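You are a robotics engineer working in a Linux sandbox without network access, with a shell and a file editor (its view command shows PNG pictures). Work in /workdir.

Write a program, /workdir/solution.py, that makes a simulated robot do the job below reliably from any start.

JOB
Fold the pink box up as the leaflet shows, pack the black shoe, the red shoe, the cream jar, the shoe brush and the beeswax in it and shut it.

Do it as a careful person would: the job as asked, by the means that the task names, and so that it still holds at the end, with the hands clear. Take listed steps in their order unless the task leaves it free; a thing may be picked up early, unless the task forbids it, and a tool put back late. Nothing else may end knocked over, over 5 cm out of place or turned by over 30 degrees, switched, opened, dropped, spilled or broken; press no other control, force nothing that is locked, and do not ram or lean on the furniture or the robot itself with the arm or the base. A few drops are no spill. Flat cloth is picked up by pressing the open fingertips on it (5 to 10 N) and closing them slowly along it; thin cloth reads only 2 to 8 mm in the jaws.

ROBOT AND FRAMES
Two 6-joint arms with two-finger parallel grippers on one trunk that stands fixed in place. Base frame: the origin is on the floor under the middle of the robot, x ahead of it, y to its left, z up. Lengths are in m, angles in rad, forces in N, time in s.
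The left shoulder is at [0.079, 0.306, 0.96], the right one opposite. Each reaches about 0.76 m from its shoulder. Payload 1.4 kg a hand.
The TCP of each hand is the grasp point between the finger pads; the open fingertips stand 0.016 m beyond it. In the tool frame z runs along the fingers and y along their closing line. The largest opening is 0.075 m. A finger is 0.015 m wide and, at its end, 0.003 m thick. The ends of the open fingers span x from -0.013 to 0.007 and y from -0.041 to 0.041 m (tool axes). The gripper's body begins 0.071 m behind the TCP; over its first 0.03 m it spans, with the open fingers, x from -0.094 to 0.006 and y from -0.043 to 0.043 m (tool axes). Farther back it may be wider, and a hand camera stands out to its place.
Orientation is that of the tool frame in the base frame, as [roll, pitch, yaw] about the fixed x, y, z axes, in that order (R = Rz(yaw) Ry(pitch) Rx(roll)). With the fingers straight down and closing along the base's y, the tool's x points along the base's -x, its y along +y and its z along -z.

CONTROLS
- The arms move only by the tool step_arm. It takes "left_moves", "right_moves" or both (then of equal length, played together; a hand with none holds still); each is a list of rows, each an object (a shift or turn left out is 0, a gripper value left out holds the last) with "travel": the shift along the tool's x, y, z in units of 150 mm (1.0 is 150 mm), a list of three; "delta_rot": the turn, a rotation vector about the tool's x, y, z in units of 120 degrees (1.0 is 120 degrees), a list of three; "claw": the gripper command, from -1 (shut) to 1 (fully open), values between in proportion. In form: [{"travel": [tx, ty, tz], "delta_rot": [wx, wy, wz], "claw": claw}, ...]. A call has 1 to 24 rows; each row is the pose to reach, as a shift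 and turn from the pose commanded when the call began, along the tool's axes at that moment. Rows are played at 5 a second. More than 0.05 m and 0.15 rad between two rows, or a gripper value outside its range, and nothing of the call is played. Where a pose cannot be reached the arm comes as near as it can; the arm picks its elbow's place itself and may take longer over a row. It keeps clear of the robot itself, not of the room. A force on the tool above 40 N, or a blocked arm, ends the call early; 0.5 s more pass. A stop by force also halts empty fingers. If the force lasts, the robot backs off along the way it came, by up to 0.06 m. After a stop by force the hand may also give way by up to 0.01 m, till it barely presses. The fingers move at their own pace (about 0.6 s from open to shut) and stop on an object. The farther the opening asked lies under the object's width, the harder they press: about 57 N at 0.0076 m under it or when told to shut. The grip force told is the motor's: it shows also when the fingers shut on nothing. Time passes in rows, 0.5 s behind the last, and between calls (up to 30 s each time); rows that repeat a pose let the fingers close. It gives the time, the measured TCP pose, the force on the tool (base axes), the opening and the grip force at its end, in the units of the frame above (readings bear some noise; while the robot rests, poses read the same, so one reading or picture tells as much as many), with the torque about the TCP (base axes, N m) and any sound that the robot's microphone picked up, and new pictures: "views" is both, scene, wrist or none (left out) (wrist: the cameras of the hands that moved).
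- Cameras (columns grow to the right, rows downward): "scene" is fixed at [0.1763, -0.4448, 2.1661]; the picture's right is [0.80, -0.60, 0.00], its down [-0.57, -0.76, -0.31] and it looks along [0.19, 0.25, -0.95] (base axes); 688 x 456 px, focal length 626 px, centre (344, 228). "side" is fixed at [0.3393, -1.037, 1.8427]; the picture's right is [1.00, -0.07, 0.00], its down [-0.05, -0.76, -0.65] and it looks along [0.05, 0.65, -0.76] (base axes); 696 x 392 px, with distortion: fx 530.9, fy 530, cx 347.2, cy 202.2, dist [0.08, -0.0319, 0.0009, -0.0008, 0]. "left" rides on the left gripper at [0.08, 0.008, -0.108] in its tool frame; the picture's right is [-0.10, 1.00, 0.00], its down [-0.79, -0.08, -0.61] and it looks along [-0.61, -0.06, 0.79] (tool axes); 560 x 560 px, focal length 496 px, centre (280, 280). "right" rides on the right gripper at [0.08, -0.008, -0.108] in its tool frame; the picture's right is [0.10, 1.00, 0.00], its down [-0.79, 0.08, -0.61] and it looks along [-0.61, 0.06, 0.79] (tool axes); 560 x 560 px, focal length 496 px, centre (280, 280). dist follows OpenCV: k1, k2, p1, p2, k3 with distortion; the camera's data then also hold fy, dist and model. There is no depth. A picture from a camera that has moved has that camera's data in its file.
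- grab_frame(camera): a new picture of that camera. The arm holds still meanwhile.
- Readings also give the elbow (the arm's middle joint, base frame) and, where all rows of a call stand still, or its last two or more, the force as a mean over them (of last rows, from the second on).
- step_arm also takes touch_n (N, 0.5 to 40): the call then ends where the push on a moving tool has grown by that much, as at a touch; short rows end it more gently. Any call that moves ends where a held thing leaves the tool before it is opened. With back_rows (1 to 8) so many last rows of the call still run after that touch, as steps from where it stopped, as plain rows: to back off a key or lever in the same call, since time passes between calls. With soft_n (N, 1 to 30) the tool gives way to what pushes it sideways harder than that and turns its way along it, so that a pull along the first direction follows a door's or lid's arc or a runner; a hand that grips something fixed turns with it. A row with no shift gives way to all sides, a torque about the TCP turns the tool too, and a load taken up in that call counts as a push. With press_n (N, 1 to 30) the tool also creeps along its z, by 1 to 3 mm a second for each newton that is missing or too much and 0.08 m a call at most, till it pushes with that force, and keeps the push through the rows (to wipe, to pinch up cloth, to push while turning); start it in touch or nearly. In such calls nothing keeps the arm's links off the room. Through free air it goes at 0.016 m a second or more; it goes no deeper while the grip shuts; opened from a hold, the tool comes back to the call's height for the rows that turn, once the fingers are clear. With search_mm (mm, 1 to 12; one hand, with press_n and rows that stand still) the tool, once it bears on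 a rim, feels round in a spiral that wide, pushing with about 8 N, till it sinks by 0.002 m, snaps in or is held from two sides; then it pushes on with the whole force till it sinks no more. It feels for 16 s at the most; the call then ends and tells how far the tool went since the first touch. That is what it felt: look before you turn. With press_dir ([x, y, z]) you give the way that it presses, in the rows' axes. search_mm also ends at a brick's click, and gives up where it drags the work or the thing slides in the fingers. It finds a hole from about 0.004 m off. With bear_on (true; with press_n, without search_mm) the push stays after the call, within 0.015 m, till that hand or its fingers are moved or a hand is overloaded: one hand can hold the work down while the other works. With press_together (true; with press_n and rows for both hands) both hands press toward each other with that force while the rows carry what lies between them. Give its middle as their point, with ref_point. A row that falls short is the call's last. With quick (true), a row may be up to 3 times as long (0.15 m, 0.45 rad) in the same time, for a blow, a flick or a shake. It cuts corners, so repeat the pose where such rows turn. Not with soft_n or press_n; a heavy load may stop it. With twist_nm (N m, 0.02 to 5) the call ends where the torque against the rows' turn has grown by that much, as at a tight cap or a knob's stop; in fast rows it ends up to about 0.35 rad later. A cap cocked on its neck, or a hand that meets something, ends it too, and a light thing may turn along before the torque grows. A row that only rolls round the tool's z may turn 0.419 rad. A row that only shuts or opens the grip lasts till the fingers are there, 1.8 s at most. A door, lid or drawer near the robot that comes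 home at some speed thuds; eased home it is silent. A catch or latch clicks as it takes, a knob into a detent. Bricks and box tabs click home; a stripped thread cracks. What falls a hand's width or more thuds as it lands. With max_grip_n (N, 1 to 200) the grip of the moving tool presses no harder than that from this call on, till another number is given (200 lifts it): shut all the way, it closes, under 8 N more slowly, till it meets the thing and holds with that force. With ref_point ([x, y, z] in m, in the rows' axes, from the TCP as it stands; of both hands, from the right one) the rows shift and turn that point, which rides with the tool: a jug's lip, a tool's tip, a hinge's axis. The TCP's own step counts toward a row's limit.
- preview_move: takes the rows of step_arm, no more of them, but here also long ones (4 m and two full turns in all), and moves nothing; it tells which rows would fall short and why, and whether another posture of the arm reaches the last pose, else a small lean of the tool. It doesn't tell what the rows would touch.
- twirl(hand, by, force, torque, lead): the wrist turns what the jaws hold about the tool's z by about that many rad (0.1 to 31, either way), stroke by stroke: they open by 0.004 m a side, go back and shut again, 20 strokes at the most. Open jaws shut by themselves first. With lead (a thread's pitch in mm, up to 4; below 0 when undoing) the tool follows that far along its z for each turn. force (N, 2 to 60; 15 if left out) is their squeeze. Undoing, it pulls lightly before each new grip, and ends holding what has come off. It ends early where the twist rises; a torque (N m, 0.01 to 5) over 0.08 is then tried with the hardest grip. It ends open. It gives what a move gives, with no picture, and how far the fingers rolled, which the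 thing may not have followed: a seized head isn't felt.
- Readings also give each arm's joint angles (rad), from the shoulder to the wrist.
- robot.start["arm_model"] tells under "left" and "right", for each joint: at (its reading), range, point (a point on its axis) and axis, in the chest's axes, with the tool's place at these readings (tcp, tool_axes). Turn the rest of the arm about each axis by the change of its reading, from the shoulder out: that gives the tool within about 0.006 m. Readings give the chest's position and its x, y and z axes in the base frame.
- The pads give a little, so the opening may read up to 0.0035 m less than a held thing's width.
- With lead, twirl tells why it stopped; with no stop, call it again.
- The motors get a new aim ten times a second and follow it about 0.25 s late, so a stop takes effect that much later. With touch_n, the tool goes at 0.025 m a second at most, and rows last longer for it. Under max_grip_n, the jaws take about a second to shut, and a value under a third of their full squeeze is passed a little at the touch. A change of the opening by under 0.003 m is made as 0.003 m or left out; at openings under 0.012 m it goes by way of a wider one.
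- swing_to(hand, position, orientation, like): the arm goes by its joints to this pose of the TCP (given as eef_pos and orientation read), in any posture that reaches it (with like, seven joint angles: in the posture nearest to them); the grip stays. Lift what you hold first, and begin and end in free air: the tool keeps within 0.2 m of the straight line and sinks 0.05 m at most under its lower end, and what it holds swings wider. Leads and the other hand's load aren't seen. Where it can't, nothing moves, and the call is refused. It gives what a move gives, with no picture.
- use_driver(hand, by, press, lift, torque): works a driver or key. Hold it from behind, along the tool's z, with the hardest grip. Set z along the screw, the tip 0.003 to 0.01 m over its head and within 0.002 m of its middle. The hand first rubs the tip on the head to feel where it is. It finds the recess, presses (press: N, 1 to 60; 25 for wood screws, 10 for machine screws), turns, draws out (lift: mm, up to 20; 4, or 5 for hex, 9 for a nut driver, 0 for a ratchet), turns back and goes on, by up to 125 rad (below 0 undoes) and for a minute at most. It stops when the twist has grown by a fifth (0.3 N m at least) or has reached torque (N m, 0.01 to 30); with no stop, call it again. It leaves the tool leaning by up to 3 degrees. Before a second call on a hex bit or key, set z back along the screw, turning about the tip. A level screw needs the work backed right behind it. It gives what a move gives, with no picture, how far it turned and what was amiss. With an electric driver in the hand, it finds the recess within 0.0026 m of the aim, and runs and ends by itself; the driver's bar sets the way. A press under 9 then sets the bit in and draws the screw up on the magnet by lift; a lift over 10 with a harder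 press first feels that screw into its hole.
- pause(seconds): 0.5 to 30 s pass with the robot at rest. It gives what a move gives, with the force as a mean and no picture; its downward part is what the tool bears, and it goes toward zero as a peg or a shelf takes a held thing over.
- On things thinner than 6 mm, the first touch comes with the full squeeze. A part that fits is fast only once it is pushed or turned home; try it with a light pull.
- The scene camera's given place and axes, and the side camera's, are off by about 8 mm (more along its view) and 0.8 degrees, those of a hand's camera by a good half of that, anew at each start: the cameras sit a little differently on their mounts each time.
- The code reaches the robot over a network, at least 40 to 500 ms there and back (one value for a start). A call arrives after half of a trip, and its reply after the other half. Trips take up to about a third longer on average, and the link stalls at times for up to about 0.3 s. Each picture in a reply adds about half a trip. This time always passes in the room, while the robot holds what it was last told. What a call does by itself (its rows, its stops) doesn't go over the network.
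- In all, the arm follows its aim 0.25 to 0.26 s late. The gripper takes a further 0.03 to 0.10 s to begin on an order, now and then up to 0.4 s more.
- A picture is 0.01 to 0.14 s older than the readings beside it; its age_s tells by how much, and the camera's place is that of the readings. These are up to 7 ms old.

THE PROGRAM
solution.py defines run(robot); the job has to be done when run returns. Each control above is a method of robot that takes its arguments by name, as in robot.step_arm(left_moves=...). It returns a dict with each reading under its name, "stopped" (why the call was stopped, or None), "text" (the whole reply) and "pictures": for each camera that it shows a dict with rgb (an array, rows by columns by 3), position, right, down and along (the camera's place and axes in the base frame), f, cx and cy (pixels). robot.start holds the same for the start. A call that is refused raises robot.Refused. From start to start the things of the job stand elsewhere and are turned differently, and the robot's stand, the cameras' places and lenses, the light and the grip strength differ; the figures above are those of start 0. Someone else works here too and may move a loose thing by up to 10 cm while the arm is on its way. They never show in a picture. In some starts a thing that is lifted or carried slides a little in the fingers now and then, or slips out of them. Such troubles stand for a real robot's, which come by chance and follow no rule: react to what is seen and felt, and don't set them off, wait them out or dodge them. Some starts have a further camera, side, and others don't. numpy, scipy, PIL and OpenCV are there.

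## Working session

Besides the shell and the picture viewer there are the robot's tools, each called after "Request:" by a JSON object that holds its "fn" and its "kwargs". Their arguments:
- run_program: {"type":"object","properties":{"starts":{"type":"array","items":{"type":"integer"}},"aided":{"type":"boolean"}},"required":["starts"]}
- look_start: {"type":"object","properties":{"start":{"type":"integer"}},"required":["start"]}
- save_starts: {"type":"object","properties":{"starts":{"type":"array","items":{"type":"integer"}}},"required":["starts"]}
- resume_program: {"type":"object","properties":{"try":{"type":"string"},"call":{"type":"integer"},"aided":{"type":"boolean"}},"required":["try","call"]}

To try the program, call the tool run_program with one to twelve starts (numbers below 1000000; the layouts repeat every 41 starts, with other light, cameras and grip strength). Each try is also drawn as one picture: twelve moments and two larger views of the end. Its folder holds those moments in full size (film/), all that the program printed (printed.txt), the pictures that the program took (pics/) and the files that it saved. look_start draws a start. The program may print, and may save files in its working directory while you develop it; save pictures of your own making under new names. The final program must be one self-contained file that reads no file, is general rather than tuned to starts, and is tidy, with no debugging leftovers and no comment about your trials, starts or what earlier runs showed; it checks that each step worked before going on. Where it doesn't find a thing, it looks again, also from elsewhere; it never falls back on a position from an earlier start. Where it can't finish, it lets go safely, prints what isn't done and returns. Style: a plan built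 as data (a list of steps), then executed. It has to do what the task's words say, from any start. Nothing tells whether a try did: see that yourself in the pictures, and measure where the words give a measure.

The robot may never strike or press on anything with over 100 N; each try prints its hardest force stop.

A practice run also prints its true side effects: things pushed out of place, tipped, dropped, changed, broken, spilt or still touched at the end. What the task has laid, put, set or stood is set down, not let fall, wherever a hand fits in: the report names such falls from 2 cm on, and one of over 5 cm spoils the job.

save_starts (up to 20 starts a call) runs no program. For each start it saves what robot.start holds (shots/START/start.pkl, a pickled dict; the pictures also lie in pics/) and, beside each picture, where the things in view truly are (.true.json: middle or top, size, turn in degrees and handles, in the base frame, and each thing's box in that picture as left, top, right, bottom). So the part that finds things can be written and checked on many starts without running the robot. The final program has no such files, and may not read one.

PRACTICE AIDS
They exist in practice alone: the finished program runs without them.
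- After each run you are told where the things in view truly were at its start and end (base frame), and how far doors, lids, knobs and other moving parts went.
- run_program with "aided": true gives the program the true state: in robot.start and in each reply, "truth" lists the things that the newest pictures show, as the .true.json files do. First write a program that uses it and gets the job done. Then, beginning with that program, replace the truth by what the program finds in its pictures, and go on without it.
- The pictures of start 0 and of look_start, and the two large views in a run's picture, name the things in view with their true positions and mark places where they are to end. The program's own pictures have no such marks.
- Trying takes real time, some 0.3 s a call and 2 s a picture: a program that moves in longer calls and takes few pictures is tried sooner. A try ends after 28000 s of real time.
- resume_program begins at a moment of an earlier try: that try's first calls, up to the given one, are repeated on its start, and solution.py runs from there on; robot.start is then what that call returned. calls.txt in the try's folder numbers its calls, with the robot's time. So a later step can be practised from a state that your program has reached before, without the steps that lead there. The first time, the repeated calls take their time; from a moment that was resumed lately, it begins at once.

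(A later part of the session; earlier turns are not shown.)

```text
truly, at the end (base frame, m): pink box middle [0.423, 0.062, 0.741], turned 120.0 degrees; black shoe middle [0.731, 0.145, 0.755], turned 144.0 degrees; pink box inside top [0.421, 0.061, 0.743], turned 120.0 degrees; red shoe middle [0.371, 0.088, 0.758], turned -152.0 degrees; cream jar middle [0.484, -0.003, 0.758], turned 128.0 degrees; shoe brush middle [0.423, -0.007, 0.756], turned 22.0 degrees; beeswax middle [0.458, 0.039, 0.754], turned 29.0 degrees; orange last forepart middle [0.426, -0.545, 0.767], turned -90.0 degrees; red last forepart middle [0.427, -0.63, 0.767], turned -90.0 degrees; green last forepart middle [0.426, -0.715, 0.767], turned -90.0 degrees; yellow last forepart middle [0.571, -0.63, 0.767], turned -90.0 degrees
truly, parts that move: pink box right lid wing turns from 90 (shut) to 0 (open) degrees: 0 at the start, 0 to 148.7 on the way, 86.8 at the end; pink box right back ear turns from 90 (shut) to 0 (open) degrees: 0 at the start, -37.6 to 152.6 on the way, 88.9 at the end; pink box right side turns from 90 (shut) to 0 (open) degrees: 0 at the start, 0 to 150.1 on the way, 89.6 at the end; pink box lid turns from 90 (shut) to 0 (open) degrees: 0 at the start, -1 to 12.7 on the way, -0.5 at the end; pink box back wall turns from 90 (shut) to 0 (open) degrees: -0 at the start, -3.6 to 41.1 on the way, 31.9 at the end; pink box lid flap turns from 90 (shut) to 0 (open) degrees: 0 at the start, 0 to 116 on the way, 67 at the end; pink box right front ear turns from 90 (shut) to 0 (open) degrees: 0 at the start, -37 to 153.1 on the way, 89.5 at the end; pink box left lid wing turns from 90 (shut) to 0 (open) degrees: 0 at the start, 0 to 149 on the way, 87 at the end
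Setback: the black shoe is not between the jaws
Setback: the black shoe is not between the jaws
Setback: the shoe brush is not between the jaws
Setback: the black shoe did not come down to its place
Setback: the black shoe is not between the jaws
Setback: there is no place for the box at which the arms can go on
Not done: pack the things; shut the lid

start 242: the program ran to its end; ended at 2036 s after 1071 calls; force stops 0; side effects: none; picture: runs/109_start242/film.png
truly, at the start (base frame, m): pink box middle [0.335, -0.161, 0.741], turned 8.0 degrees; black shoe middle [0.361, 0.24, 0.755], turned -62.0 degrees; pink box inside top [0.335, -0.16, 0.743], turned 8.0 degrees; red shoe middle [0.19, 0.173, 0.755], turned 6.0 degrees; cream jar middle [0.437, -0.371, 0.755], turned -124.0 degrees; shoe brush middle [0.439, -0.516, 0.753], turned -83.0 degrees; beeswax middle [0.238, -0.409, 0.751], turned -137.0 degrees; pink box lid middle [0.312, 0.011, 0.741], turned to -0.0 degrees (shut 90.0, open 0.0); pink box back wall middle [0.323, -0.072, 0.741], turned to -0.0 degrees (shut 90.0, open 0.0); pink box left lid wing middle [0.18, -0.004, 0.741], turned to 0.0 degrees (shut 90.0, open 0.0); pink box lid flap middle [0.301, 0.091, 0.741], turned to 0.0 degrees (shut 90.0, open 0.0); pink box left back ear middle [0.182, -0.092, 0.741], turned to 0.0 degrees (shut 90.0, open 0.0); pink box inner wall middle [0.353, -0.297, 0.741], turned to 0.0 degrees (shut 90.0, open 0.0); pink box left front ear middle [0.206, -0.271, 0.741], turned to 0.0 degrees (shut 90.0, open 0.0); orange last forepart middle [0.276, -0.545, 0.767], turned -90.0 degrees; pink box wall top middle [0.35, -0.274, 0.741], turned to -0.0 degrees (shut 90.0, open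 0.0)
truly, at the end (base frame, m): pink box middle [0.305, 0.037, 0.741], turned -180.0 degrees; black shoe middle [0.258, 0.057, 0.758], turned -86.0 degrees; pink box inside top [0.305, 0.035, 0.743], turned -180.0 degrees; red shoe middle [0.258, 0.002, 0.758], turned -90.0 degrees; cream jar middle [0.389, 0.054, 0.758], turned -122.0 degrees; shoe brush middle [0.365, -0.004, 0.756], turned -90.0 degrees; beeswax middle [0.184, -0.499, 0.751], turned -1.0 degrees; orange last forepart middle [0.279, -0.538, 0.767], turned -99.0 degrees; red last forepart middle [0.278, -0.633, 0.767], turned -87.0 degrees; green last forepart middle [0.276, -0.715, 0.767], turned -90.0 degrees; yellow last forepart middle [0.421, -0.63, 0.767], turned -90.0 degrees; blue last forepart middle [0.421, -0.715, 0.767], turned -90.0 degrees; pink box lid flap middle [0.306, -0.172, 0.848], turned to 67.7 degrees (shut 90.0, open 0.0)
truly, parts that move: pink box lid turns from 90 (shut) to 0 (open) degrees: -0 at the start, -0.6 to 12.8 on the way, -0.6 at the end; pink box back wall turns from 90 (shut) to 0 (open) degrees: -0 at the start, -0.7 to 87 on the way, 32.8 at the end; pink box left lid wing turns from 90 (shut) to 0 (open) degrees: 0 at the start, -0.1 to 148.8 on the way, 87.3 at the end; pink box lid flap turns from 90 (shut) to 0 (open) degrees: 0 at the start, 0 to 116.8 on the way, 67.7 at the end; pink box left back ear turns from 90 (shut) to 0 (open) degrees: 0 at the start, -41.5 to 151.7 on the way, 88.6 at the end; pink box inner wall turns from 90 (shut) to 0 (open) degrees: 0 at the start, 0 to 109.6 on the way, 102.7 at the end; pink box left front ear turns from 90 (shut) to 0 (open) degrees: 0 at the start, -40.9 to 152.8 on the way, 89.5 at the end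; pink box wall top turns from 90 (shut) to 0 (open) degrees: -0 at the start, -0.3 to 98.3 on the way, 76 at the end
Setback: the left arm cannot reach its place
Setback: a move was stopped (stopped in row 2 (right hand): the arm was blocked (hand on something outside); the commanded pose is now the measured one)
Setback: a move was stopped (stopped in row 1 (right hand): the arm was blocked (hand on something outside); the commanded pose is now the measured one)
Setback: the arms cannot reach what is to be done
Setback: the beeswax is not where it was
Setback: the beeswax is not where it was
Setback: the beeswax is not where it was
Setback: the beeswax is not where it was
Setback: the beeswax is not where it was
Setback: the beeswax is not where it was
Setback: the beeswax is not where it was
Setback: the beeswax is not where it was
Not done: pack the things; shut the lid

start 226: the program ran to its end; ended at 1919 s after 1203 calls; force stops 0; side effects: none; picture: runs/109_start226/film.png
truly, at the start (base frame, m): pink box middle [0.353, -0.162, 0.741], turned -4.0 degrees; black shoe middle [0.452, 0.184, 0.755], turned 130.0 degrees; pink box inside top [0.353, -0.161, 0.743], turned -4.0 degrees; red shoe middle [0.195, 0.19, 0.755], turned 11.0 degrees; cream jar middle [0.241, -0.394, 0.755], turned 174.0 degrees; shoe brush middle [0.505, -0.409, 0.753], turned 174.0 degrees; beeswax middle [0.355, -0.457, 0.751], turned -112.0 degrees; pink box left lid wing middle [0.233, 0.023, 0.741], turned to 0.0 degrees (shut 90.0, open 0.0); pink box lid middle [0.365, 0.011, 0.741], turned to -0.0 degrees (shut 90.0, open 0.0); pink box left back ear middle [0.218, -0.064, 0.741], turned to 0.0 degrees (shut 90.0, open 0.0); pink box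 back wall middle [0.359, -0.073, 0.741], turned to -0.0 degrees (shut 90.0, open 0.0); pink box lid flap middle [0.37, 0.091, 0.741], turned to 0.0 degrees (shut 90.0, open 0.0); pink box left side middle [0.211, -0.153, 0.741], turned to 0.0 degrees (shut 90.0, open 0.0); pink box left front ear middle [0.206, -0.244, 0.741], turned to 0.0 degrees (shut 90.0, open 0.0); pink box inner wall middle [0.344, -0.299, 0.741], turned to 0.0 degrees (shut 90.0, open 0.0); pink box wall top middle [0.346, -0.276, 0.741], turned to -0.0 degrees (shut 90.0, open 0.0)
truly, at the end (base frame, m): pink box middle [0.379, 0.057, 0.741], turned 8.0 degrees; black shoe middle [0.245, -0.495, 0.755], turned 119.0 degrees; pink box inside top [0.378, 0.058, 0.743], turned 8.0 degrees; red shoe middle [0.42, -0.522, 0.755], turned -26.0 degrees; cream jar middle [0.241, -0.394, 0.755], turned 174.0 degrees; shoe brush middle [0.505, -0.409, 0.753], turned 174.0 degrees; beeswax middle [0.355, -0.457, 0.751], turned -112.0 degrees; orange last forepart middle [0.277, -0.595, 0.767], turned -90.0 degrees; red last forepart middle [0.277, -0.68, 0.767], turned -90.0 degrees; green last forepart middle [0.277, -0.765, 0.767], turned -90.0 degrees; yellow last forepart middle [0.422, -0.68, 0.767], turned -90.0 degrees; blue last forepart middle [0.422, -0.765, 0.767], turned -90.0 degrees; pink box lid flap middle [0.344, 0.309, 0.742], turned to 0.1 degrees (shut 90.0, open 0.0); pink box left lid wing middle [0.223, 0.214, 0.742], turned to 0.3 degrees (shut 90.0, open 0.0); pink box lid middle [0.355, 0.229, 0.742], turned to -0.0 degrees (shut 90.0, open 0.0)
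truly, parts that move: pink box left lid wing turns from 90 (shut) to 0 (open) degrees: 0 at the start, 0 to 0.6 on the way, 0.3 at the end; pink box lid turns from 90 (shut) to 0 (open) degrees: -0 at the start, -0.2 to 1.5 on the way, -0 at the end; pink box left back ear turns from 90 (shut) to 0 (open) degrees: 0 at the start, -39.9 to 151.8 on the way, 88.4 at the end; pink box back wall turns from 90 (shut) to 0 (open) degrees: -0 at the start, -2 to 1.2 on the way, 0 at the end; pink box lid flap turns from 90 (shut) to 0 (open) degrees: 0 at the start, -0.1 to 0.1 on the way, 0.1 at the end; pink box left side turns from 90 (shut) to 0 (open) degrees: 0 at the start, -0.1 to 150.6 on the way, 89.5 at the end; pink box left front ear turns from 90 (shut) to 0 (open) degrees: 0 at the start, -39.3 to 153 on the way, 89.2 at the end; pink box inner wall turns from 90 (shut) to 0 (open) degrees: 0 at the start, 0 to 110.9 on the way, 64.1 at the end
Setback: an arm cannot follow its way
Setback: an arm cannot follow its way
Setback: the left side slipped off the finger
Setback: the left side slipped off the finger
Setback: an arm cannot follow its way
Setback: the inner wall's tabs did not click into their slots
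Setback: the inner wall slipped off the finger
Setback: the inner wall slipped off the finger
Setback: the inner wall slipped off the finger
Setback: the inner wall slipped off the finger
Setback: the inner wall slipped off the finger
Setback: the inner wall slipped off the finger
Setback: the inner wall slipped off the finger
Setback: the inner wall slipped off the finger
Not done: fold the front wall up, over and into its slots; raise the back wall with the lid; fold the lid's wings in; fold the lid's flap in; pack the things; shut the lid

start 205: the program ran to its end; ended at 2611 s after 1376 calls; force stops 0; side effects: none; picture: runs/109_start205/film.png
truly, at the start (base frame, m): pink box middle [0.485, -0.171, 0.741], turned -10.0 degrees; black shoe middle [0.433, 0.234, 0.755], turned 76.0 degrees; pink box inside top [0.486, -0.169, 0.743], turned -10.0 degrees; red shoe middle [0.579, 0.262, 0.755], turned 170.0 degrees; cream jar middle [0.422, -0.427, 0.755], turned 22.0 degrees; shoe brush middle [0.709, -0.358, 0.753], turned -76.0 degrees; beeswax middle [0.328, -0.376, 0.751], turned -150.0 degrees; pink box left front ear middle [0.33, -0.237, 0.741], turned to 0.0 degrees (shut 90.0, open 0.0); pink box left side middle [0.345, -0.147, 0.741], turned to 0.0 degrees (shut 90.0, open 0.0); pink box inner wall middle [0.463, -0.306, 0.741], turned to 0.0 degrees (shut 90.0, open 0.0); pink box wall top middle [0.466, -0.283, 0.741], turned to -0.0 degrees (shut 90.0, open 0.0); pink box front wall middle [0.47, -0.259, 0.741], turned to -0.0 degrees (shut 90.0, open 0.0); pink box left back ear middle [0.36, -0.059, 0.741], turned to 0.0 degrees (shut 90.0, open 0.0); orange last forepart middle [0.426, -0.545, 0.767], turned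 -90.0 degrees; pink box back wall middle [0.5, -0.082, 0.741], turned to -0.0 degrees (shut 90.0, open 0.0); pink box right front ear middle [0.61, -0.284, 0.741], turned to 0.0 degrees (shut 90.0, open 0.0)
truly, at the end (base frame, m): pink box middle [0.408, -0.138, 0.741], turned -173.0 degrees; black shoe middle [0.355, -0.115, 0.758], turned -80.0 degrees; pink box inside top [0.408, -0.139, 0.743], turned -173.0 degrees; red shoe middle [0.364, -0.176, 0.758], turned -77.0 degrees; cream jar middle [0.484, -0.113, 0.758], turned 172.0 degrees; shoe brush middle [0.471, -0.167, 0.756], turned -81.0 degrees; beeswax middle [0.442, -0.114, 0.754], turned 97.0 degrees; orange last forepart middle [0.426, -0.545, 0.767], turned -90.0 degrees; red last forepart middle [0.427, -0.63, 0.767], turned -90.0 degrees; green last forepart middle [0.426, -0.715, 0.767], turned -90.0 degrees; pink box right lid wing middle [0.298, -0.213, 0.835], turned to 85.7 degrees (shut 90.0, open 0.0); pink box right back ear middle [0.318, -0.215, 0.762], turned to 89.5 degrees (shut 90.0, open 0.0); pink box lid middle [0.417, -0.215, 0.836], turned to 52.3 degrees (shut 90.0, open 0.0); yellow last forepart middle [0.571, -0.63, 0.767], turned -90.0 degrees; pink box lid flap middle [0.413, -0.182, 0.9], turned to 66.7 degrees (shut 90.0, open 0.0)
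truly, parts that move: pink box left front ear turns from 90 (shut) to 0 (open) degrees: 0 at the start, -40.4 to 153.1 on the way, 89.5 at the end; pink box left side turns from 90 (shut) to 0 (open) degrees: 0 at the start, 0 to 150.9 on the way, 89.3 at the end; pink box inner wall turns from 90 (shut) to 0 (open) degrees: 0 at the start, -0.1 to 111 on the way, 100.9 at the end; pink box wall top turns from 90 (shut) to 0 (open) degrees: -0 at the start, -0 to 97.5 on the way, 77.9 at the end; pink box front wall turns from 90 (shut) to 0 (open) degrees: -0 at the start, -1.2 to 91.5 on the way, 89.4 at the end; pink box left back ear turns from 90 (shut) to 0 (open) degrees: 0 at the start, -41 to 151.4 on the way, 88.4 at the end; pink box back wall turns from 90 (shut) to 0 (open) degrees: -0 at the start, -0.4 to 90.6 on the way, 52.5 at the end; pink box right front ear turns from 90 (shut) to 0 (open) degrees: 0 at the start, -37.4 to 153.3 on the way, 89.5 at the end
Setback: an arm cannot follow its way
Setback: a move was stopped (stopped in row 5 (left hand): the held thing left the tool; the commanded pose is now the measured one)
Setback: the black shoe did not come down to its place
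Setback: the lid has come open again
Setback: the fingers did not hook over the lid's rim
Setback: the fingers did not hook over the lid's rim
Setback: the fingers did not hook over the lid's rim
Setback: the fingers did not hook over the lid's rim
Setback: the fingers did not hook over the lid's rim
Setback: the fingers did not hook over the lid's rim
Setback: the fingers did not hook over the lid's rim
Setback: the fingers did not hook over the lid's rim
Not done: shut the lid

start 216: the program ran to its end; ended at 1591 s after 952 calls; force stops 0; side effects: none; picture: runs/109_start216/film.png
truly, at the start (base frame, m): pink box middle [0.522, -0.094, 0.741], turned -23.0 degrees; black shoe middle [0.385, 0.218, 0.755], turned 162.0 degrees; pink box inside top [0.522, -0.093, 0.743], turned -23.0 degrees; red shoe middle [0.485, 0.268, 0.755], turned 19.0 degrees; cream jar middle [0.558, -0.346, 0.755], turned 175.0 degrees; shoe brush middle [0.573, -0.453, 0.753], turned -92.0 degrees; beeswax middle [0.363, -0.323, 0.751], turned 11.0 degrees; pink box left back ear middle [0.427, 0.044, 0.741], turned to 0.0 degrees (shut 90.0, open 0.0); pink box left side middle [0.391, -0.038, 0.741], turned to 0.0 degrees (shut 90.0, open 0.0); pink box left lid wing middle [0.471, 0.121, 0.741], turned to 0.0 degrees (shut 90.0, open 0.0); pink box left front ear middle [0.355, -0.122, 0.741], turned to 0.0 degrees (shut 90.0, open 0.0); orange last forepart middle [0.426, -0.545, 0.767], turned -90.0 degrees; red last forepart middle [0.427, -0.63, 0.767], turned -90.0 degrees; pink box back wall middle [0.558, -0.012, 0.741], turned to -0.0 degrees (shut 90.0, open 0.0); pink box lid middle [0.591, 0.066, 0.741], turned to -0.0 degrees (shut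 90.0, open 0.0); green last forepart middle [0.426, -0.715, 0.767], turned -90.0 degrees
truly, at the end (base frame, m): pink box middle [0.436, -0.124, 0.741], turned 144.0 degrees; black shoe middle [0.418, -0.079, 0.758], turned 52.0 degrees; pink box inside top [0.435, -0.125, 0.743], turned 144.0 degrees; red shoe middle [0.385, -0.124, 0.758], turned 53.0 degrees; cream jar middle [0.52, -0.157, 0.758], turned 150.0 degrees; shoe brush middle [0.468, -0.195, 0.756], turned -126.0 degrees; beeswax middle [0.475, -0.126, 0.754], turned -124.0 degrees; orange last forepart middle [0.426, -0.545, 0.767], turned -90.0 degrees; red last forepart middle [0.427, -0.63, 0.767], turned -90.0 degrees; green last forepart middle [0.426, -0.715, 0.767], turned -90.0 degrees; yellow last forepart middle [0.571, -0.63, 0.767], turned -90.0 degrees
truly, parts that move: pink box left back ear turns from 90 (shut) to 0 (open) degrees: 0 at the start, -40.8 to 152 on the way, 89.3 at the end; pink box left side turns from 90 (shut) to 0 (open) degrees: 0 at the start, 0 to 150.9 on the way, 90 at the end; pink box left lid wing turns from 90 (shut) to 0 (open) degrees: 0 at the start, -0.2 to 148.8 on the way, 87.4 at the end; pink box left front ear turns from 90 (shut) to 0 (open) degrees: 0 at the start, -40.3 to 152.5 on the way, 89.5 at the end; pink box back wall turns from 90 (shut) to 0 (open) degrees: -0 at the start, -1 to 90.6 on the way, 87.1 at the end; pink box lid turns from 90 (shut) to 0 (open) degrees: -0 at the start, -1 to 95.8 on the way, 95.8 at the end; pink box lid flap turns from 90 (shut) to 0 (open) degrees: 0 at the start, 0 to 117.7 on the way, 83.7 at the end; pink box front wall turns from 90 (shut) to 0 (open) degrees: -0 at the start, -0 to 91.5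 on the way, 89.4 at the end
Setback: an arm cannot follow its way
Setback: an arm cannot follow its way
Setback: an arm cannot follow its way
The box is folded, packed and shut.

start 229: the program ran to its end; ended at 2508 s after 1233 calls; force stops 0; side effects: none; picture: runs/109_start229/film.png
truly, at the start (base frame, m): pink box middle [0.445, -0.074, 0.741], turned -174.0 degrees; black shoe middle [0.446, 0.188, 0.755], turned -78.0 degrees; pink box inside top [0.445, -0.076, 0.743], turned -174.0 degrees; red shoe middle [0.456, 0.286, 0.755], turned 83.0 degrees; cream jar middle [0.523, -0.472, 0.755], turned 154.0 degrees; shoe brush middle [0.352, -0.417, 0.753], turned 158.0 degrees; beeswax middle [0.525, -0.395, 0.751], turned -64.0 degrees; orange last forepart middle [0.376, -0.545, 0.767], turned -90.0 degrees; red last forepart middle [0.377, -0.63, 0.767], turned -90.0 degrees; pink box right front ear middle [0.294, 0.002, 0.741], turned to 0.0 degrees (shut 90.0, open 0.0); green last forepart middle [0.376, -0.715, 0.767], turned -90.0 degrees; pink box right side middle [0.303, -0.089, 0.741], turned to 0.0 degrees (shut 90.0, open 0.0); pink box inner wall middle [0.431, 0.062, 0.741], turned to 0.0 degrees (shut 90.0, open 0.0); pink box wall top middle [0.433, 0.039, 0.741], turned to -0.0 degrees (shut 90.0, open 0.0); pink box front wall middle [0.436, 0.015, 0.741], turned to -0.0 degrees (shut 90.0, open 0.0); yellow last forepart middle [0.521, -0.63, 0.767], turned -90.0 degrees
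truly, at the end (base frame, m): pink box middle [0.322, -0.052, 0.741], turned 0.0 degrees; black shoe middle [0.368, -0.079, 0.758], turned -91.0 degrees; pink box inside top [0.322, -0.05, 0.743], turned 0.0 degrees; red shoe middle [0.369, -0.013, 0.758], turned 102.0 degrees; cream jar middle [0.241, -0.073, 0.758], turned 158.0 degrees; shoe brush middle [0.261, -0.01, 0.756], turned 95.0 degrees; beeswax middle [0.292, -0.074, 0.754], turned 87.0 degrees; orange last forepart middle [0.376, -0.545, 0.767], turned -90.0 degrees; red last forepart middle [0.377, -0.63, 0.767], turned -90.0 degrees; green last forepart middle [0.376, -0.715, 0.767], turned -90.0 degrees; yellow last forepart middle [0.521, -0.63, 0.767], turned -90.0 degrees; blue last forepart middle [0.521, -0.715, 0.767], turned -90.0 degrees
truly, parts that move: pink box right front ear turns from 90 (shut) to 0 (open) degrees: 0 at the start, -32.5 to 152.7 on the way, 89.5 at the end; pink box right side turns from 90 (shut) to 0 (open) degrees: 0 at the start, 0 to 149 on the way, 89 at the end; pink box inner wall turns from 90 (shut) to 0 (open) degrees: 0 at the start, 0 to 110.8 on the way, 101.8 at the end; pink box wall top turns from 90 (shut) to 0 (open) degrees: -0 at the start, -0.2 to 98.5 on the way, 77 at the end; pink box front wall turns from 90 (shut) to 0 (open) degrees: -0 at the start, -1 to 91.4 on the way, 89.5 at the end; pink box right lid wing turns from 90 (shut) to 0 (open) degrees: 0 at the start, 0 to 148.4 on the way, 87.1 at the end; pink box lid flap turns from 90 (shut) to 0 (open) degrees: 0 at the start, 0 to 116.4 on the way, 83.7 at the end; pink box lid turns from 90 (shut) to 0 (open) degrees: 0 at the start, -2.2 to 95.9 on the way, 95.8 at the end
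Setback: the left side slipped off the finger
Setback: an arm cannot follow its way
Setback: the left side is not between the jaws
Setback: an arm cannot follow its way
Setback: an arm cannot follow its way
Setback: the left side is not between the jaws
The box is folded, packed and shut.

start 230: the program ran to its end; ended at 1674 s after 892 calls; force stops 1, the hardest at 40 N; side effects: none; picture: runs/109_start230/film.png
truly, at the start (base frame, m): pink box middle [0.5, -0.138, 0.741], turned 19.0 degrees; black shoe middle [0.669, 0.199, 0.755], turned 169.0 degrees; pink box inside top [0.5, -0.136, 0.743], turned 19.0 degrees; red shoe middle [0.52, 0.204, 0.755], turned -129.0 degrees; cream jar middle [0.429, -0.519, 0.755], turned -52.0 degrees; shoe brush middle [0.52, -0.346, 0.753], turned -73.0 degrees; beeswax middle [0.353, -0.407, 0.751], turned 138.0 degrees; pink box left side middle [0.366, -0.184, 0.741], turned to 0.0 degrees (shut 90.0, open 0.0); pink box left front ear middle [0.396, -0.271, 0.741], turned to 0.0 degrees (shut 90.0, open 0.0); pink box left back ear middle [0.337, -0.1, 0.741], turned to 0.0 degrees (shut 90.0, open 0.0); pink box front wall middle [0.53, -0.222, 0.741], turned to -0.0 degrees (shut 90.0, open 0.0); pink box wall top middle [0.538, -0.245, 0.741], turned to -0.0 degrees (shut 90.0, open 0.0); pink box left lid wing middle [0.317, -0.014, 0.741], turned to 0.0 degrees (shut 90.0, open 0.0); pink box inner wall middle [0.545, -0.267, 0.741], turned to 0.0 degrees (shut 90.0, open 0.0); pink box back wall middle [0.471, -0.053, 0.741], turned to -0.0 degrees (shut 90.0, open 0.0); pink box lid flap middle [0.416, 0.103, 0.741], turned to 0.0 degrees (shut 90.0, open 0.0)
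truly, at the end (base frame, m): pink box middle [0.474, -0.057, 0.741], turned 149.0 degrees; black shoe middle [0.755, 0.161, 0.755], turned 150.0 degrees; pink box inside top [0.473, -0.059, 0.743], turned 149.0 degrees; red shoe middle [0.417, -0.061, 0.758], turned -121.0 degrees; cream jar middle [0.554, -0.081, 0.758], turned 12.0 degrees; shoe brush middle [0.507, -0.119, 0.756], turned -120.0 degrees; beeswax middle [0.518, -0.054, 0.754], turned -120.0 degrees; orange last forepart middle [0.426, -0.595, 0.767], turned -90.0 degrees; red last forepart middle [0.427, -0.68, 0.767], turned -90.0 degrees; green last forepart middle [0.426, -0.765, 0.767], turned -90.0 degrees; pink box lid flap middle [0.365, -0.24, 0.843], turned to 67.3 degrees (shut 90.0, open 0.0); yellow last forepart middle [0.571, -0.68, 0.767], turned -90.0 degrees
truly, parts that move: pink box left side turns from 90 (shut) to 0 (open) degrees: 0 at the start, 0 to 148.3 on the way, 88.5 at the end; pink box left front ear turns from 90 (shut) to 0 (open) degrees: 0 at the start, -29.2 to 152.8 on the way, 89.5 at the end; pink box left back ear turns from 90 (shut) to 0 (open) degrees: 0 at the start, -29.8 to 153 on the way, 89.3 at the end; pink box front wall turns from 90 (shut) to 0 (open) degrees: -0 at the start, -1.4 to 91.4 on the way, 89.5 at the end; pink box wall top turns from 90 (shut) to 0 (open) degrees: -0 at the start, -0.2 to 98.4 on the way, 75.7 at the end; pink box left lid wing turns from 90 (shut) to 0 (open) degrees: 0 at the start, 0 to 149 on the way, 87.3 at the end; pink box inner wall turns from 90 (shut) to 0 (open) degrees: 0 at the start, 0 to 110.3 on the way, 103 at the end; pink box back wall turns from 90 (shut) to 0 (open) degrees: -0 at the start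, -1.6 to 41.3 on the way, 31 at the end
Setback: a move was stopped (stopped in row 13 (left hand): the force on the tool passed its limit at 40 N (the readings are from after the stop); the commanded pose is now the measured one)
Setback: the left side is not between the jaws
Setback: the black shoe is not between the jaws
Setback: the black shoe is not between the jaws
Setback: the black shoe is not between the jaws
Setback: the black shoe is not between the jaws
Setback: there is no place for the box at which the arms can go on
Setback: there is no place for the box at which the arms can go on
Setback: there is no place for the box at which the arms can go on
Setback: there is no place for the box at which the arms can go on
Setback: there is no place for the box at which the arms can go on
Not done: pack the things; shut the lid

start 231: the program ran to its end; ended at 1182 s after 766 calls; force stops 0; side effects: none; picture: runs/109_start231/film.png
truly, at the start (base frame, m): pink box middle [0.431, -0.202, 0.741], turned 0.0 degrees; black shoe middle [0.498, 0.207, 0.755], turned -141.0 degrees; pink box inside top [0.431, -0.2, 0.743], turned 0.0 degrees; red shoe middle [0.339, 0.23, 0.755], turned -57.0 degrees; cream jar middle [0.329, -0.497, 0.755], turned 146.0 degrees; shoe brush middle [0.484, -0.5, 0.753], turned -110.0 degrees; beeswax middle [0.298, -0.427, 0.751], turned -176.0 degrees; pink box left front ear middle [0.288, -0.292, 0.741], turned to 0.0 degrees (shut 90.0, open 0.0); pink box left side middle [0.289, -0.201, 0.741], turned to 0.0 degrees (shut 90.0, open 0.0); pink box front wall middle [0.43, -0.292, 0.741], turned to -0.0 degrees (shut 90.0, open 0.0); pink box wall top middle [0.43, -0.315, 0.741], turned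 to -0.0 degrees (shut 90.0, open 0.0); pink box inner wall middle [0.43, -0.339, 0.741], turned to 0.0 degrees (shut 90.0, open 0.0); pink box left back ear middle [0.29, -0.111, 0.741], turned to 0.0 degrees (shut 90.0, open 0.0); pink box back wall middle [0.432, -0.112, 0.741], turned to -0.0 degrees (shut 90.0, open 0.0); pink box left lid wing middle [0.3, -0.024, 0.741], turned to 0.0 degrees (shut 90.0, open 0.0); pink box lid middle [0.432, -0.027, 0.741], turned to -0.0 degrees (shut 90.0, open 0.0)
truly, at the end (base frame, m): pink box middle [0.315, 0.031, 0.741], turned 179.0 degrees; black shoe middle [0.372, -0.354, 0.755], turned -151.0 degrees; pink box inside top [0.315, 0.029, 0.743], turned 179.0 degrees; red shoe middle [0.502, -0.431, 0.755], turned -120.0 degrees; cream jar middle [0.329, -0.497, 0.755], turned 146.0 degrees; shoe brush middle [0.484, -0.5, 0.753], turned -110.0 degrees; beeswax middle [0.298, -0.427, 0.751], turned -176.0 degrees; orange last forepart middle [0.376, -0.595, 0.767], turned -90.0 degrees; red last forepart middle [0.377, -0.68, 0.767], turned -90.0 degrees; green last forepart middle [0.376, -0.765, 0.767], turned -90.0 degrees; yellow last forepart middle [0.521, -0.68, 0.767], turned -90.0 degrees; pink box lid flap middle [0.311, -0.224, 0.742], turned to 0.1 degrees (shut 90.0, open 0.0); blue last forepart middle [0.521, -0.765, 0.767], turned -90.0 degrees
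truly, parts that move: pink box left front ear turns from 90 (shut) to 0 (open) degrees: 0 at the start, -32.1 to 157 on the way, 93.7 at the end; pink box left side turns from 90 (shut) to 0 (open) degrees: 0 at the start, 0 to 149 on the way, 71.5 at the end; pink box front wall turns from 90 (shut) to 0 (open) degrees: -0 at the start, -0 to 118.5 on the way, 68.3 at the end; pink box wall top turns from 90 (shut) to 0 (open) degrees: -0 at the start, -1.1 to 21.2 on the way, 8 at the end; pink box inner wall turns from 90 (shut) to 0 (open) degrees: 0 at the start, -0.7 to 12.1 on the way, 1.3 at the end; pink box left back ear turns from 90 (shut) to 0 (open) degrees: 0 at the start, -32.8 to 148 on the way, 86.2 at the end; pink box back wall turns from 90 (shut) to 0 (open) degrees: -0 at the start, -2 to 2.4 on the way, 0 at the end; pink box left lid wing turns from 90 (shut) to 0 (open) degrees: 0 at the start, 0 to 0.6 on the way, 0.4 at the end
Setback: the red shoe is not between the jaws
Setback: the inner wall does not go down into the box
Setback: the inner wall does not go down into the box
Setback: the box is not where it was
Setback: the box is not where it was
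Setback: the hand did not get hold of the box
Setback: the hand did not get hold of the box
Setback: the inner wall does not go down into the box
Setback: the inner wall does not go down into the box
Setback: the hand did not get hold of the box
Not done: fold the front wall up, over and into its slots; raise the back wall with the lid; fold the lid's wings in; fold the lid's flap in; pack the things; shut the lid

start 233: the program ran to its end; ended at 1529 s after 836 calls; force stops 0; side effects: none; picture: runs/109_start233/film.png
truly, at the start (base frame, m): pink box middle [0.451, 0.001, 0.741], turned 12.0 degrees; black shoe middle [0.401, 0.316, 0.755], turned -54.0 degrees; pink box inside top [0.451, 0.003, 0.743], turned 12.0 degrees; red shoe middle [0.465, 0.412, 0.755], turned -92.0 degrees; cream jar middle [0.393, -0.266, 0.755], turned 145.0 degrees; shoe brush middle [0.566, -0.367, 0.753], turned -126.0 degrees; beeswax middle [0.286, -0.168, 0.751], turned 124.0 degrees; orange last forepart middle [0.376, -0.445, 0.767], turned -90.0 degrees; red last forepart middle [0.377, -0.53, 0.767], turned -90.0 degrees; pink box left lid wing middle [0.286, 0.148, 0.741], turned to 0.0 degrees (shut 90.0, open 0.0); green last forepart middle [0.376, -0.615, 0.767], turned -90.0 degrees; pink box left back ear middle [0.294, 0.06, 0.741], turned to 0.0 degrees (shut 90.0, open 0.0); pink box lid middle [0.416, 0.172, 0.741], turned to -0.0 degrees (shut 90.0, open 0.0); pink box lid flap middle [0.4, 0.251, 0.741], turned to 0.0 degrees (shut 90.0, open 0.0); pink box back wall middle [0.433, 0.089, 0.741], turned to -0.0 degrees (shut 90.0, open 0.0); pink box left side middle [0.312, -0.027, 0.741], turned to 0.0 degrees (shut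 90.0, open 0.0)
truly, at the end (base frame, m): pink box middle [0.408, -0.074, 0.741], turned 150.0 degrees; black shoe middle [0.382, -0.028, 0.758], turned -119.0 degrees; pink box inside top [0.407, -0.076, 0.743], turned 150.0 degrees; red shoe middle [0.353, -0.082, 0.758], turned -121.0 degrees; cream jar middle [0.493, -0.101, 0.758], turned 152.0 degrees; shoe brush middle [0.442, -0.14, 0.756], turned -121.0 degrees; beeswax middle [0.448, -0.07, 0.754], turned -121.0 degrees; red last forepart middle [0.377, -0.53, 0.767], turned -90.0 degrees; green last forepart middle [0.376, -0.615, 0.767], turned -90.0 degrees; orange last forepart middle [0.376, -0.445, 0.767], turned -90.0 degrees; yellow last forepart middle [0.521, -0.53, 0.767], turned -90.0 degrees; blue last forepart middle [0.521, -0.615, 0.767], turned -90.0 degrees
truly, parts that move: pink box left lid wing turns from 90 (shut) to 0 (open) degrees: 0 at the start, 0 to 148.6 on the way, 87.3 at the end; pink box left back ear turns from 90 (shut) to 0 (open) degrees: 0 at the start, -27.8 to 152 on the way, 89.3 at the end; pink box lid turns from 90 (shut) to 0 (open) degrees: -0 at the start, -0.6 to 95.8 on the way, 95.8 at the end; pink box lid flap turns from 90 (shut) to 0 (open) degrees: 0 at the start, 0 to 116.9 on the way, 83.7 at the end; pink box back wall turns from 90 (shut) to 0 (open) degrees: -0 at the start, -0.8 to 90.6 on the way, 87.1 at the end; pink box left side turns from 90 (shut) to 0 (open) degrees: 0 at the start, 0 to 147.6 on the way, 89.2 at the end; pink box left front ear turns from 90 (shut) to 0 (open) degrees: 0 at the start, -27.8 to 149.6 on the way, 89.5 at the end; pink box right lid wing turns from 90 (shut) to 0 (open) degrees: 0 at the start, 0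 to 149 on the way, 87.3 at the end
Setback: the red shoe slipped from the jaws
Setback: the black shoe is not where it was
The box is folded, packed and shut.
```

```bash
cd /workdir; for s in 228 230; do echo "#### $s"; grep -n "black shoe\|drag\|drawn\|STAGE" runs/109_start$s/log.txt | grep -v survey | cut -c1-170 | head -50; done
```

```text
#### 228
1:== STAGE 0 calibrate the arms
32:== STAGE 1 bring the things within reach
33:== STAGE 2 fold up the sides
115:== STAGE 3 fold the four ears in
172:== STAGE 4 fold the front wall up, over and into its slots
209:== STAGE 5 raise the back wall with the lid
224:== STAGE 6 fold the lid's wings in
265:== STAGE 7 fold the lid's flap in
285:== STAGE 8 pack the things
287:== aside black shoe -3 left [ 657.  176. -143.] [ 346. -181.  120.]
301:== aside black shoe -3 left [ 657.  176. -143.] [ 346. -181.  120.]
314:== aside black shoe -3 left [ 657.  176. -143.] [ 346. -181.  120.]
317:== DO black shoe score 12 at [442.9  43.7  22.8] Grasp l{}(0, -30, 0) c11 Grasp l{}(0, -30, 0) c6
318:  look black shoe 0.40 [-1.  4.  6.] 54
319:  look black shoe 0.71 [-2. -4. -2.] 43
322:Setback: the black shoe is not between the jaws
326:== aside black shoe 1 left [ 678.  163. -126.] [346. 294. 120.]
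329:== DO black shoe score 12 at [442.8  43.7  22.8] Grasp l{}(0, 15, 0) c10 Grasp l{}(0, 15, 0) c5
330:  look black shoe 0.60 [-2.  7.  2.] 56
331:  look black shoe 0.57 [ 2. -5.  0.] 69
334:Setback: the black shoe is not between the jaws
338:== aside black shoe 1 left [ 705.  153. -102.] [346. 294. 120.]
377:== DO black shoe score 12 at [450.3  33.  119.4] Drag l{}
378:  714 ('drag', 27) miss [-1.  -0.5 -0.7] P [ 0.6  0.  -0.2] g0.0/41 SL89 SR90 FL90 FR90 FW89 WT78 IW101
379:  715 ('drag', 23) miss [-1.3 -0.3  0.5] P [ 0.6  0.  -0.5] g0.0/40 SL89 SR90 FL90 FR90 FW89 WT78 IW101
380:  716 ('drag', 19) miss [-0.9 -0.2  2.1] P [ 1.1 -0.2 -0.9] g0.0/41 SL89 SR90 FL90 FR90 FW89 WT78 IW101
381:  717 ('drag', 15) miss [ 1.6 -0.8  6. ] P [ 1.2 -0.2 -1.4] g0.0/42 SL89 SR90 FL90 FR90 FW89 WT78 IW101
382:  718 ('drag', 11) miss [ 4.7 -1.2  9.9] P [ 1.  -0.2 -1.7] g0.0/41 SL89 SR90 FL90 FR90 FW89 WT78 IW101
383:  719 ('drag', 7) miss [ 7.  -2.1 13.4] P [ 0.9 -0.1 -2. ] g0.0/40 SL89 SR90 FL90 FR90 FW89 WT78 IW101
384:  720 ('drag', 3) miss [ 9.7 -2.2 16.3] P [ 0.9 -0.2 -2.1] g0.0/41 SL89 SR90 FL90 FR90 FW89 WT78 IW101
385:  721 drawn miss [-1.9  0.  -5.3] P [-2.6  0.2 -1.6] g0.0/41 SL89 SR90 FL90 FR90 BR89 FW89 WT78 IW101 BW31
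391:== DO black shoe score 12 at [449.9  33.2 119.3] Drag l{}
392:  730 ('drag', 27) miss [-1.3  1.4 -2.4] P [ 0.1 -0.   0.2] g0.0/41 SL89 SR90 FL90 FR90 FW89 WT78 IW101
393:  731 ('drag', 23) miss [-1.1  1.2 -1.8] P [ 0.4 -0.1  0. ] g0.0/41 SL89 SR90 FL90 FR90 FW89 WT78 IW101
394:  732 ('drag', 19) miss [0.8 1.7 2.5] P [ 0.5 -0.1 -0.6] g0.0/40 SL89 SR90 FL90 FR90 FW89 WT78 IW101
395:  733 ('drag', 15) miss [3.  0.3 5.6] P [ 0.2 -0.1 -0.8] g0.0/40 SL89 SR90 FL90 FR90 FW89 WT78 IW101
396:  734 ('drag', 11) miss [5.7 0.8 8.8] P [-0.1 -0.1 -1. ] g0.0/40 SL89 SR90 FL90 FR90 FW89 WT78 IW101
397:  735 ('drag', 7) miss [ 7.5 -0.7 13.1] P [-0.  -0.  -1.5] g0.0/41 SL89 SR90 FL90 FR90 FW89 WT78 IW101
398:  736 ('drag', 3) miss [ 9.6 -1.3 16.4] P [ 0.2 -0.1 -1.9] g0.0/41 SL89 SR90 FL90 FR90 FW89 WT78 IW101
399:  737 drawn miss [-0.5 -1.6 -5.8] P [-3.2  0.4 -0.9] g0.0/40 SL89 SR90 FL90 FR90 BL89 BR89 FW89 WT78 IW101
404:== aside black shoe 4 left [ 709.  153. -103.] [521. 319.   0.]
406:== DO black shoe score 12 at [449.7  33.2 119.3] Grasp l{}(0, -45, 0) c22 Grasp l{}(0, -45, 0) c8
407:  look black shoe 0.67 [-2.  2.  0.] 47
410:  look black shoe 0.27 [ -24.    9. -171.] 14
412:  look black shoe 0.48 [-8.  -1.  10.4] 15
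414:  look black shoe 0.45 [ 4.  2. -8.] 41
415:Setback: the black shoe did not come down to its place
420:== aside black shoe 4 left [ 712.  155. -116.] [521. 319.   0.]
430:== aside black shoe 4 left [ 712.  155. -116.] [521. 319.   0.]
432:== DO black shoe score 12 at [422.7  61.2 119.4] Grasp l{}(0, -45, 0) c20 Grasp l{}(0, -45, 0) c8
#### 230
1:== STAGE 0 calibrate the arms
30:== STAGE 1 bring the things within reach
31:  62 ('drag', 27) miss [0.6 0.2 3.6] P [ 0.2 -0.3 -0.8] g0.0/41 
32:  63 ('drag', 23) miss [0.1 0.6 1.9] P [ 0.1 -0.2 -0.5] g0.0/41 
33:  64 ('drag', 19) miss [0.2 0.4 2.6] P [ 0.2 -0.3 -0.6] g0.0/41 
34:  65 ('drag', 15) miss [ 2.5 -0.4  6.6] P [ 0.2 -0.4 -1.2] g0.0/42 
35:  66 ('drag', 11) miss [ 4.4 -0.2 10.1] P [ 0.7 -0.6 -1.9] g0.0/42 
36:  67 ('drag', 7) miss [ 8.1 -0.2 13.8] P [ 0.5 -0.6 -2.2] g0.0/41 
41:== STAGE 2 fold up the sides
160:== STAGE 3 fold the four ears in
218:== STAGE 4 fold the front wall up, over and into its slots
278:== STAGE 5 raise the back wall with the lid
293:== STAGE 6 fold the lid's wings in
339:== STAGE 7 fold the lid's flap in
359:== STAGE 8 pack the things
361:== aside black shoe -0 left [667. 199. -99.] [361. 273.   0.]
372:== aside black shoe 0 left [667. 199. -99.] [511. 273.   0.]
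384:== aside black shoe 0 left [667. 199. -99.] [511. 273.   0.]
395:== aside black shoe 0 left [668. 200. -99.] [511. 273.   0.]
396:== DO black shoe score 12 at [452.5 -87.7 149.9] Grasp l{}(0, -30, 0) c15 Grasp l{}(0, -30, 0) c6
397:  look black shoe 0.70 [-1.  1.  0.] 59
400:Setback: the black shoe is not between the jaws
404:== aside black shoe 1 left [693. 194. -96.] [511. 273.   0.]
405:== DO black shoe score 12 at [452.5 -87.7 149.9] Grasp l{}(0, -45, 0) c20 Grasp l{}(0, -45, 0) c8
406:  look black shoe 0.71 [-3.  2.  0.] 47
409:Setback: the black shoe is not between the jaws
413:== aside black shoe 1 left [ 712.  188. -107.] [511. 273.   0.]
421:== aside black shoe 1 left [ 712.  188. -107.] [511. 273.   0.]
422:== DO black shoe score 12 at [431.3 -58.5 150. ] Grasp l{}(0, -45, 0) c20 Grasp l{}(0, -45, 0) c8
423:  look black shoe 0.66 [-3.  1.  0.] 48
426:Setback: the black shoe is not between the jaws
430:== aside black shoe 1 left [ 731.  176. -116.] [511. 273.   0.]
431:== DO black shoe score 12 at [431.3 -58.2 150. ] Grasp l{}(0, -45, 0) c20 Grasp l{}(0, -45, 0) c8
432:  look black shoe 0.66 [-4. -1.  0.] 48
436:Setback: the black shoe is not between the jaws
```

```bash
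cd /workdir && ./sb.sh 109 228 "black shoe is not between" 6 1 | cut -c1-250; ./sb.sh 109 230 "black shoe is not between" 6 1 | cut -c1-250
```

```text
== aside shoe brush 14 right [ 366. -486. 0.] [ 321. -406. 90.]
== DO black shoe score 12 at [442.9 43.7 22.8] Grasp l{}(0, -30, 0) c11 Grasp l{}(0, -30, 0) c6
 look black shoe 0.40 [-1. 4. 6.] 54
 look black shoe 0.71 [-2. -4. -2.] 43
 607 astride miss [-0.2 0.5 0.2] P [ 0. -0.1 -0.1] g74.6/0 BW30 WR87
 608 gripped miss [ 4.5 -1.8 4.8] P [-1. 0.1 0. ] g0.0/0 BW30 WR87
Setback: the black shoe is not between the jaws
 survey [442.8 43.7 22.8] SL94 SR93 BL94 BW27 LID3 WL87 WR92 FLAP72 | 445 45 z741 yaw23 t0 FLAP67 missing ['red shoe'] bla[-1 -3] red[-1 0] sho[ 1 -3] cre[-2 -1] bee[-1 -
 survey [452.5 -87.7 149.9] SR93 FR94 BL93 BW25 LID3 WL92 WR92 FLAP72 | 457 -91 z741 yaw150 t0 WL87 WR87 FLAP67 missing [] bla[-5 2] sho[-3 1] red[-4 6] bee[-4 3] cre[-5 
== aside black shoe 0 left [668. 200. -99.] [511. 273. 0.]
== DO black shoe score 12 at [452.5 -87.7 149.9] Grasp l{}(0, -30, 0) c15 Grasp l{}(0, -30, 0) c6
 look black shoe 0.70 [-1. 1. 0.] 59
 756 astride miss [-0.3 -0.2 2.2] P [-0.2 0.2 -0.4] g74.8/0 FLAP67
 757 gripped miss [ 5. -1.8 6.1] P [-1. 0. -0.4] g0.0/16 FLAP67
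Setback: the black shoe is not between the jaws
 survey [452.5 -87.7 149.9] SR93 FR94 BL93 BW25 LID3 WL92 WR92 FLAP72 | 457 -91 z741 yaw150 t0 WL87 WR87 FLAP67 missing [] bla[-5 2] sho[-3 1] red[-4 6] bee[-4 3] cre[-4 
```

```bash
cd /workdir && cat t_hope.py; grep -n "beeswax\|blocked\|cannot reach" runs/109_start242/log.txt | grep -v survey | cut -c1-190 | head -50
```

```text
import sys; sys.argv=['x']
__name__='m'
exec(open('dryrun.py').read())
for n in range(41):
    R.n=n; R.start=pickle.load(open(f'/workdir/shots/{n}/start.pkl','rb')); cell=Cell(R()); truth_world(cell,n)
    for name in THINGS:
        t=Transfers(cell,name,cell.obstacles(name))
        raw=t.hope
        if raw<11: _print(n,name,place_of(cell.things[name]),'raw %.0f'%raw,'room %.0f'%max([r for a,b,_ in t.options for r,p in b.values()],default=-1),flush=True)
57:Setback: the left arm cannot reach its place
80:  !! 223 stopped in row 2 (right hand): the arm was blocked (hand on something outside); the commanded pose is now the measured one
81:Setback: a move was stopped (stopped in row 2 (right hand): the arm was blocked (hand on something outside); the commanded pose is now the measured one)
97:  !! 260 stopped in row 1 (right hand): the arm was blocked (hand on something outside); the commanded pose is now the measured one
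98:Setback: a move was stopped (stopped in row 1 (right hand): the arm was blocked (hand on something outside); the commanded pose is now the measured one)
307:Setback: the arms cannot reach what is to be done
412:== DO beeswax score 15 at [ 341.4   33.5 -179.9] Grasp r{}(0, 0, 0) c0 Grasp r{}(0, 0, 0) c4
413:  look beeswax 0.90 [ 2. -1.  0.] 67
414:  look beeswax 0.21 [-31.  36.  47.] 66
415:Setback: the beeswax is not where it was
419:== aside beeswax 8 right [ 213. -333.   41.] [ 181. -500.    0.]
420:== DO beeswax score 12 at [ 341.5   33.4 -179.9] Grasp r{}(0, 15, 0) c5 Grasp r{}(0, 15, 0) c5
421:  look beeswax 0.91 [ 1. -1.  2.] 77
422:  look beeswax 0.93 [0. 0. 0.] 76
425:  look beeswax 0.94 [-2.   0.  -1.8] 72
427:  look beeswax 0.93 [-1.  1.  0.] 78
442:== DO beeswax score 13 at [ 341.6   33.  -179.9] Grasp r{}(0, -15, 0) c2 Grasp r{}(0, -15, 0) c5
443:  look beeswax 0.47 [-33.  -1. -77.] 64
444:Setback: the beeswax is not where it was
457:== DO beeswax score 13 at [ 360.5    1.8 -180.2] Grasp r{}(0, -15, 0) c2 Grasp r{}(0, -15, 0) c5
458:  look beeswax 0.42 [  1.   1. -26.] 64
459:Setback: the beeswax is not where it was
464:== DO beeswax score 13 at [360.4   1.9 179.8] Grasp r{}(0, -15, 0) c2 Grasp r{}(0, -15, 0) c5
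465:  look beeswax 0.47 [-33.  -1. -81.] 64
466:Setback: the beeswax is not where it was
480:== DO beeswax score 13 at [ 341.6  -26.2 -179.5] Grasp r{}(0, -15, 0) c2 Grasp r{}(0, -15, 0) c5
481:  look beeswax 0.42 [  1.   1. -24.] 64
482:Setback: the beeswax is not where it was
495:== DO beeswax score 13 at [ 321.1    7.9 -180.1] Grasp r{}(0, -15, 0) c2 Grasp r{}(0, -15, 0) c5
496:  look beeswax 0.47 [-33.  -1. -81.] 64
497:Setback: the beeswax is not where it was
510:== DO beeswax score 13 at [ 300.8   46.1 -179.9] Grasp r{}(0, -15, 0) c2 Grasp r{}(0, -15, 0) c5
511:  look beeswax 0.42 [  0.   0. -24.] 64
512:Setback: the beeswax is not where it was
517:== DO beeswax score 13 at [ 301.4   46.  -180. ] Grasp r{}(0, -15, 0) c2 Grasp r{}(0, -15, 0) c5
518:  look beeswax 0.42 [  1.   1. -26.] 64
519:Setback: the beeswax is not where it was
```

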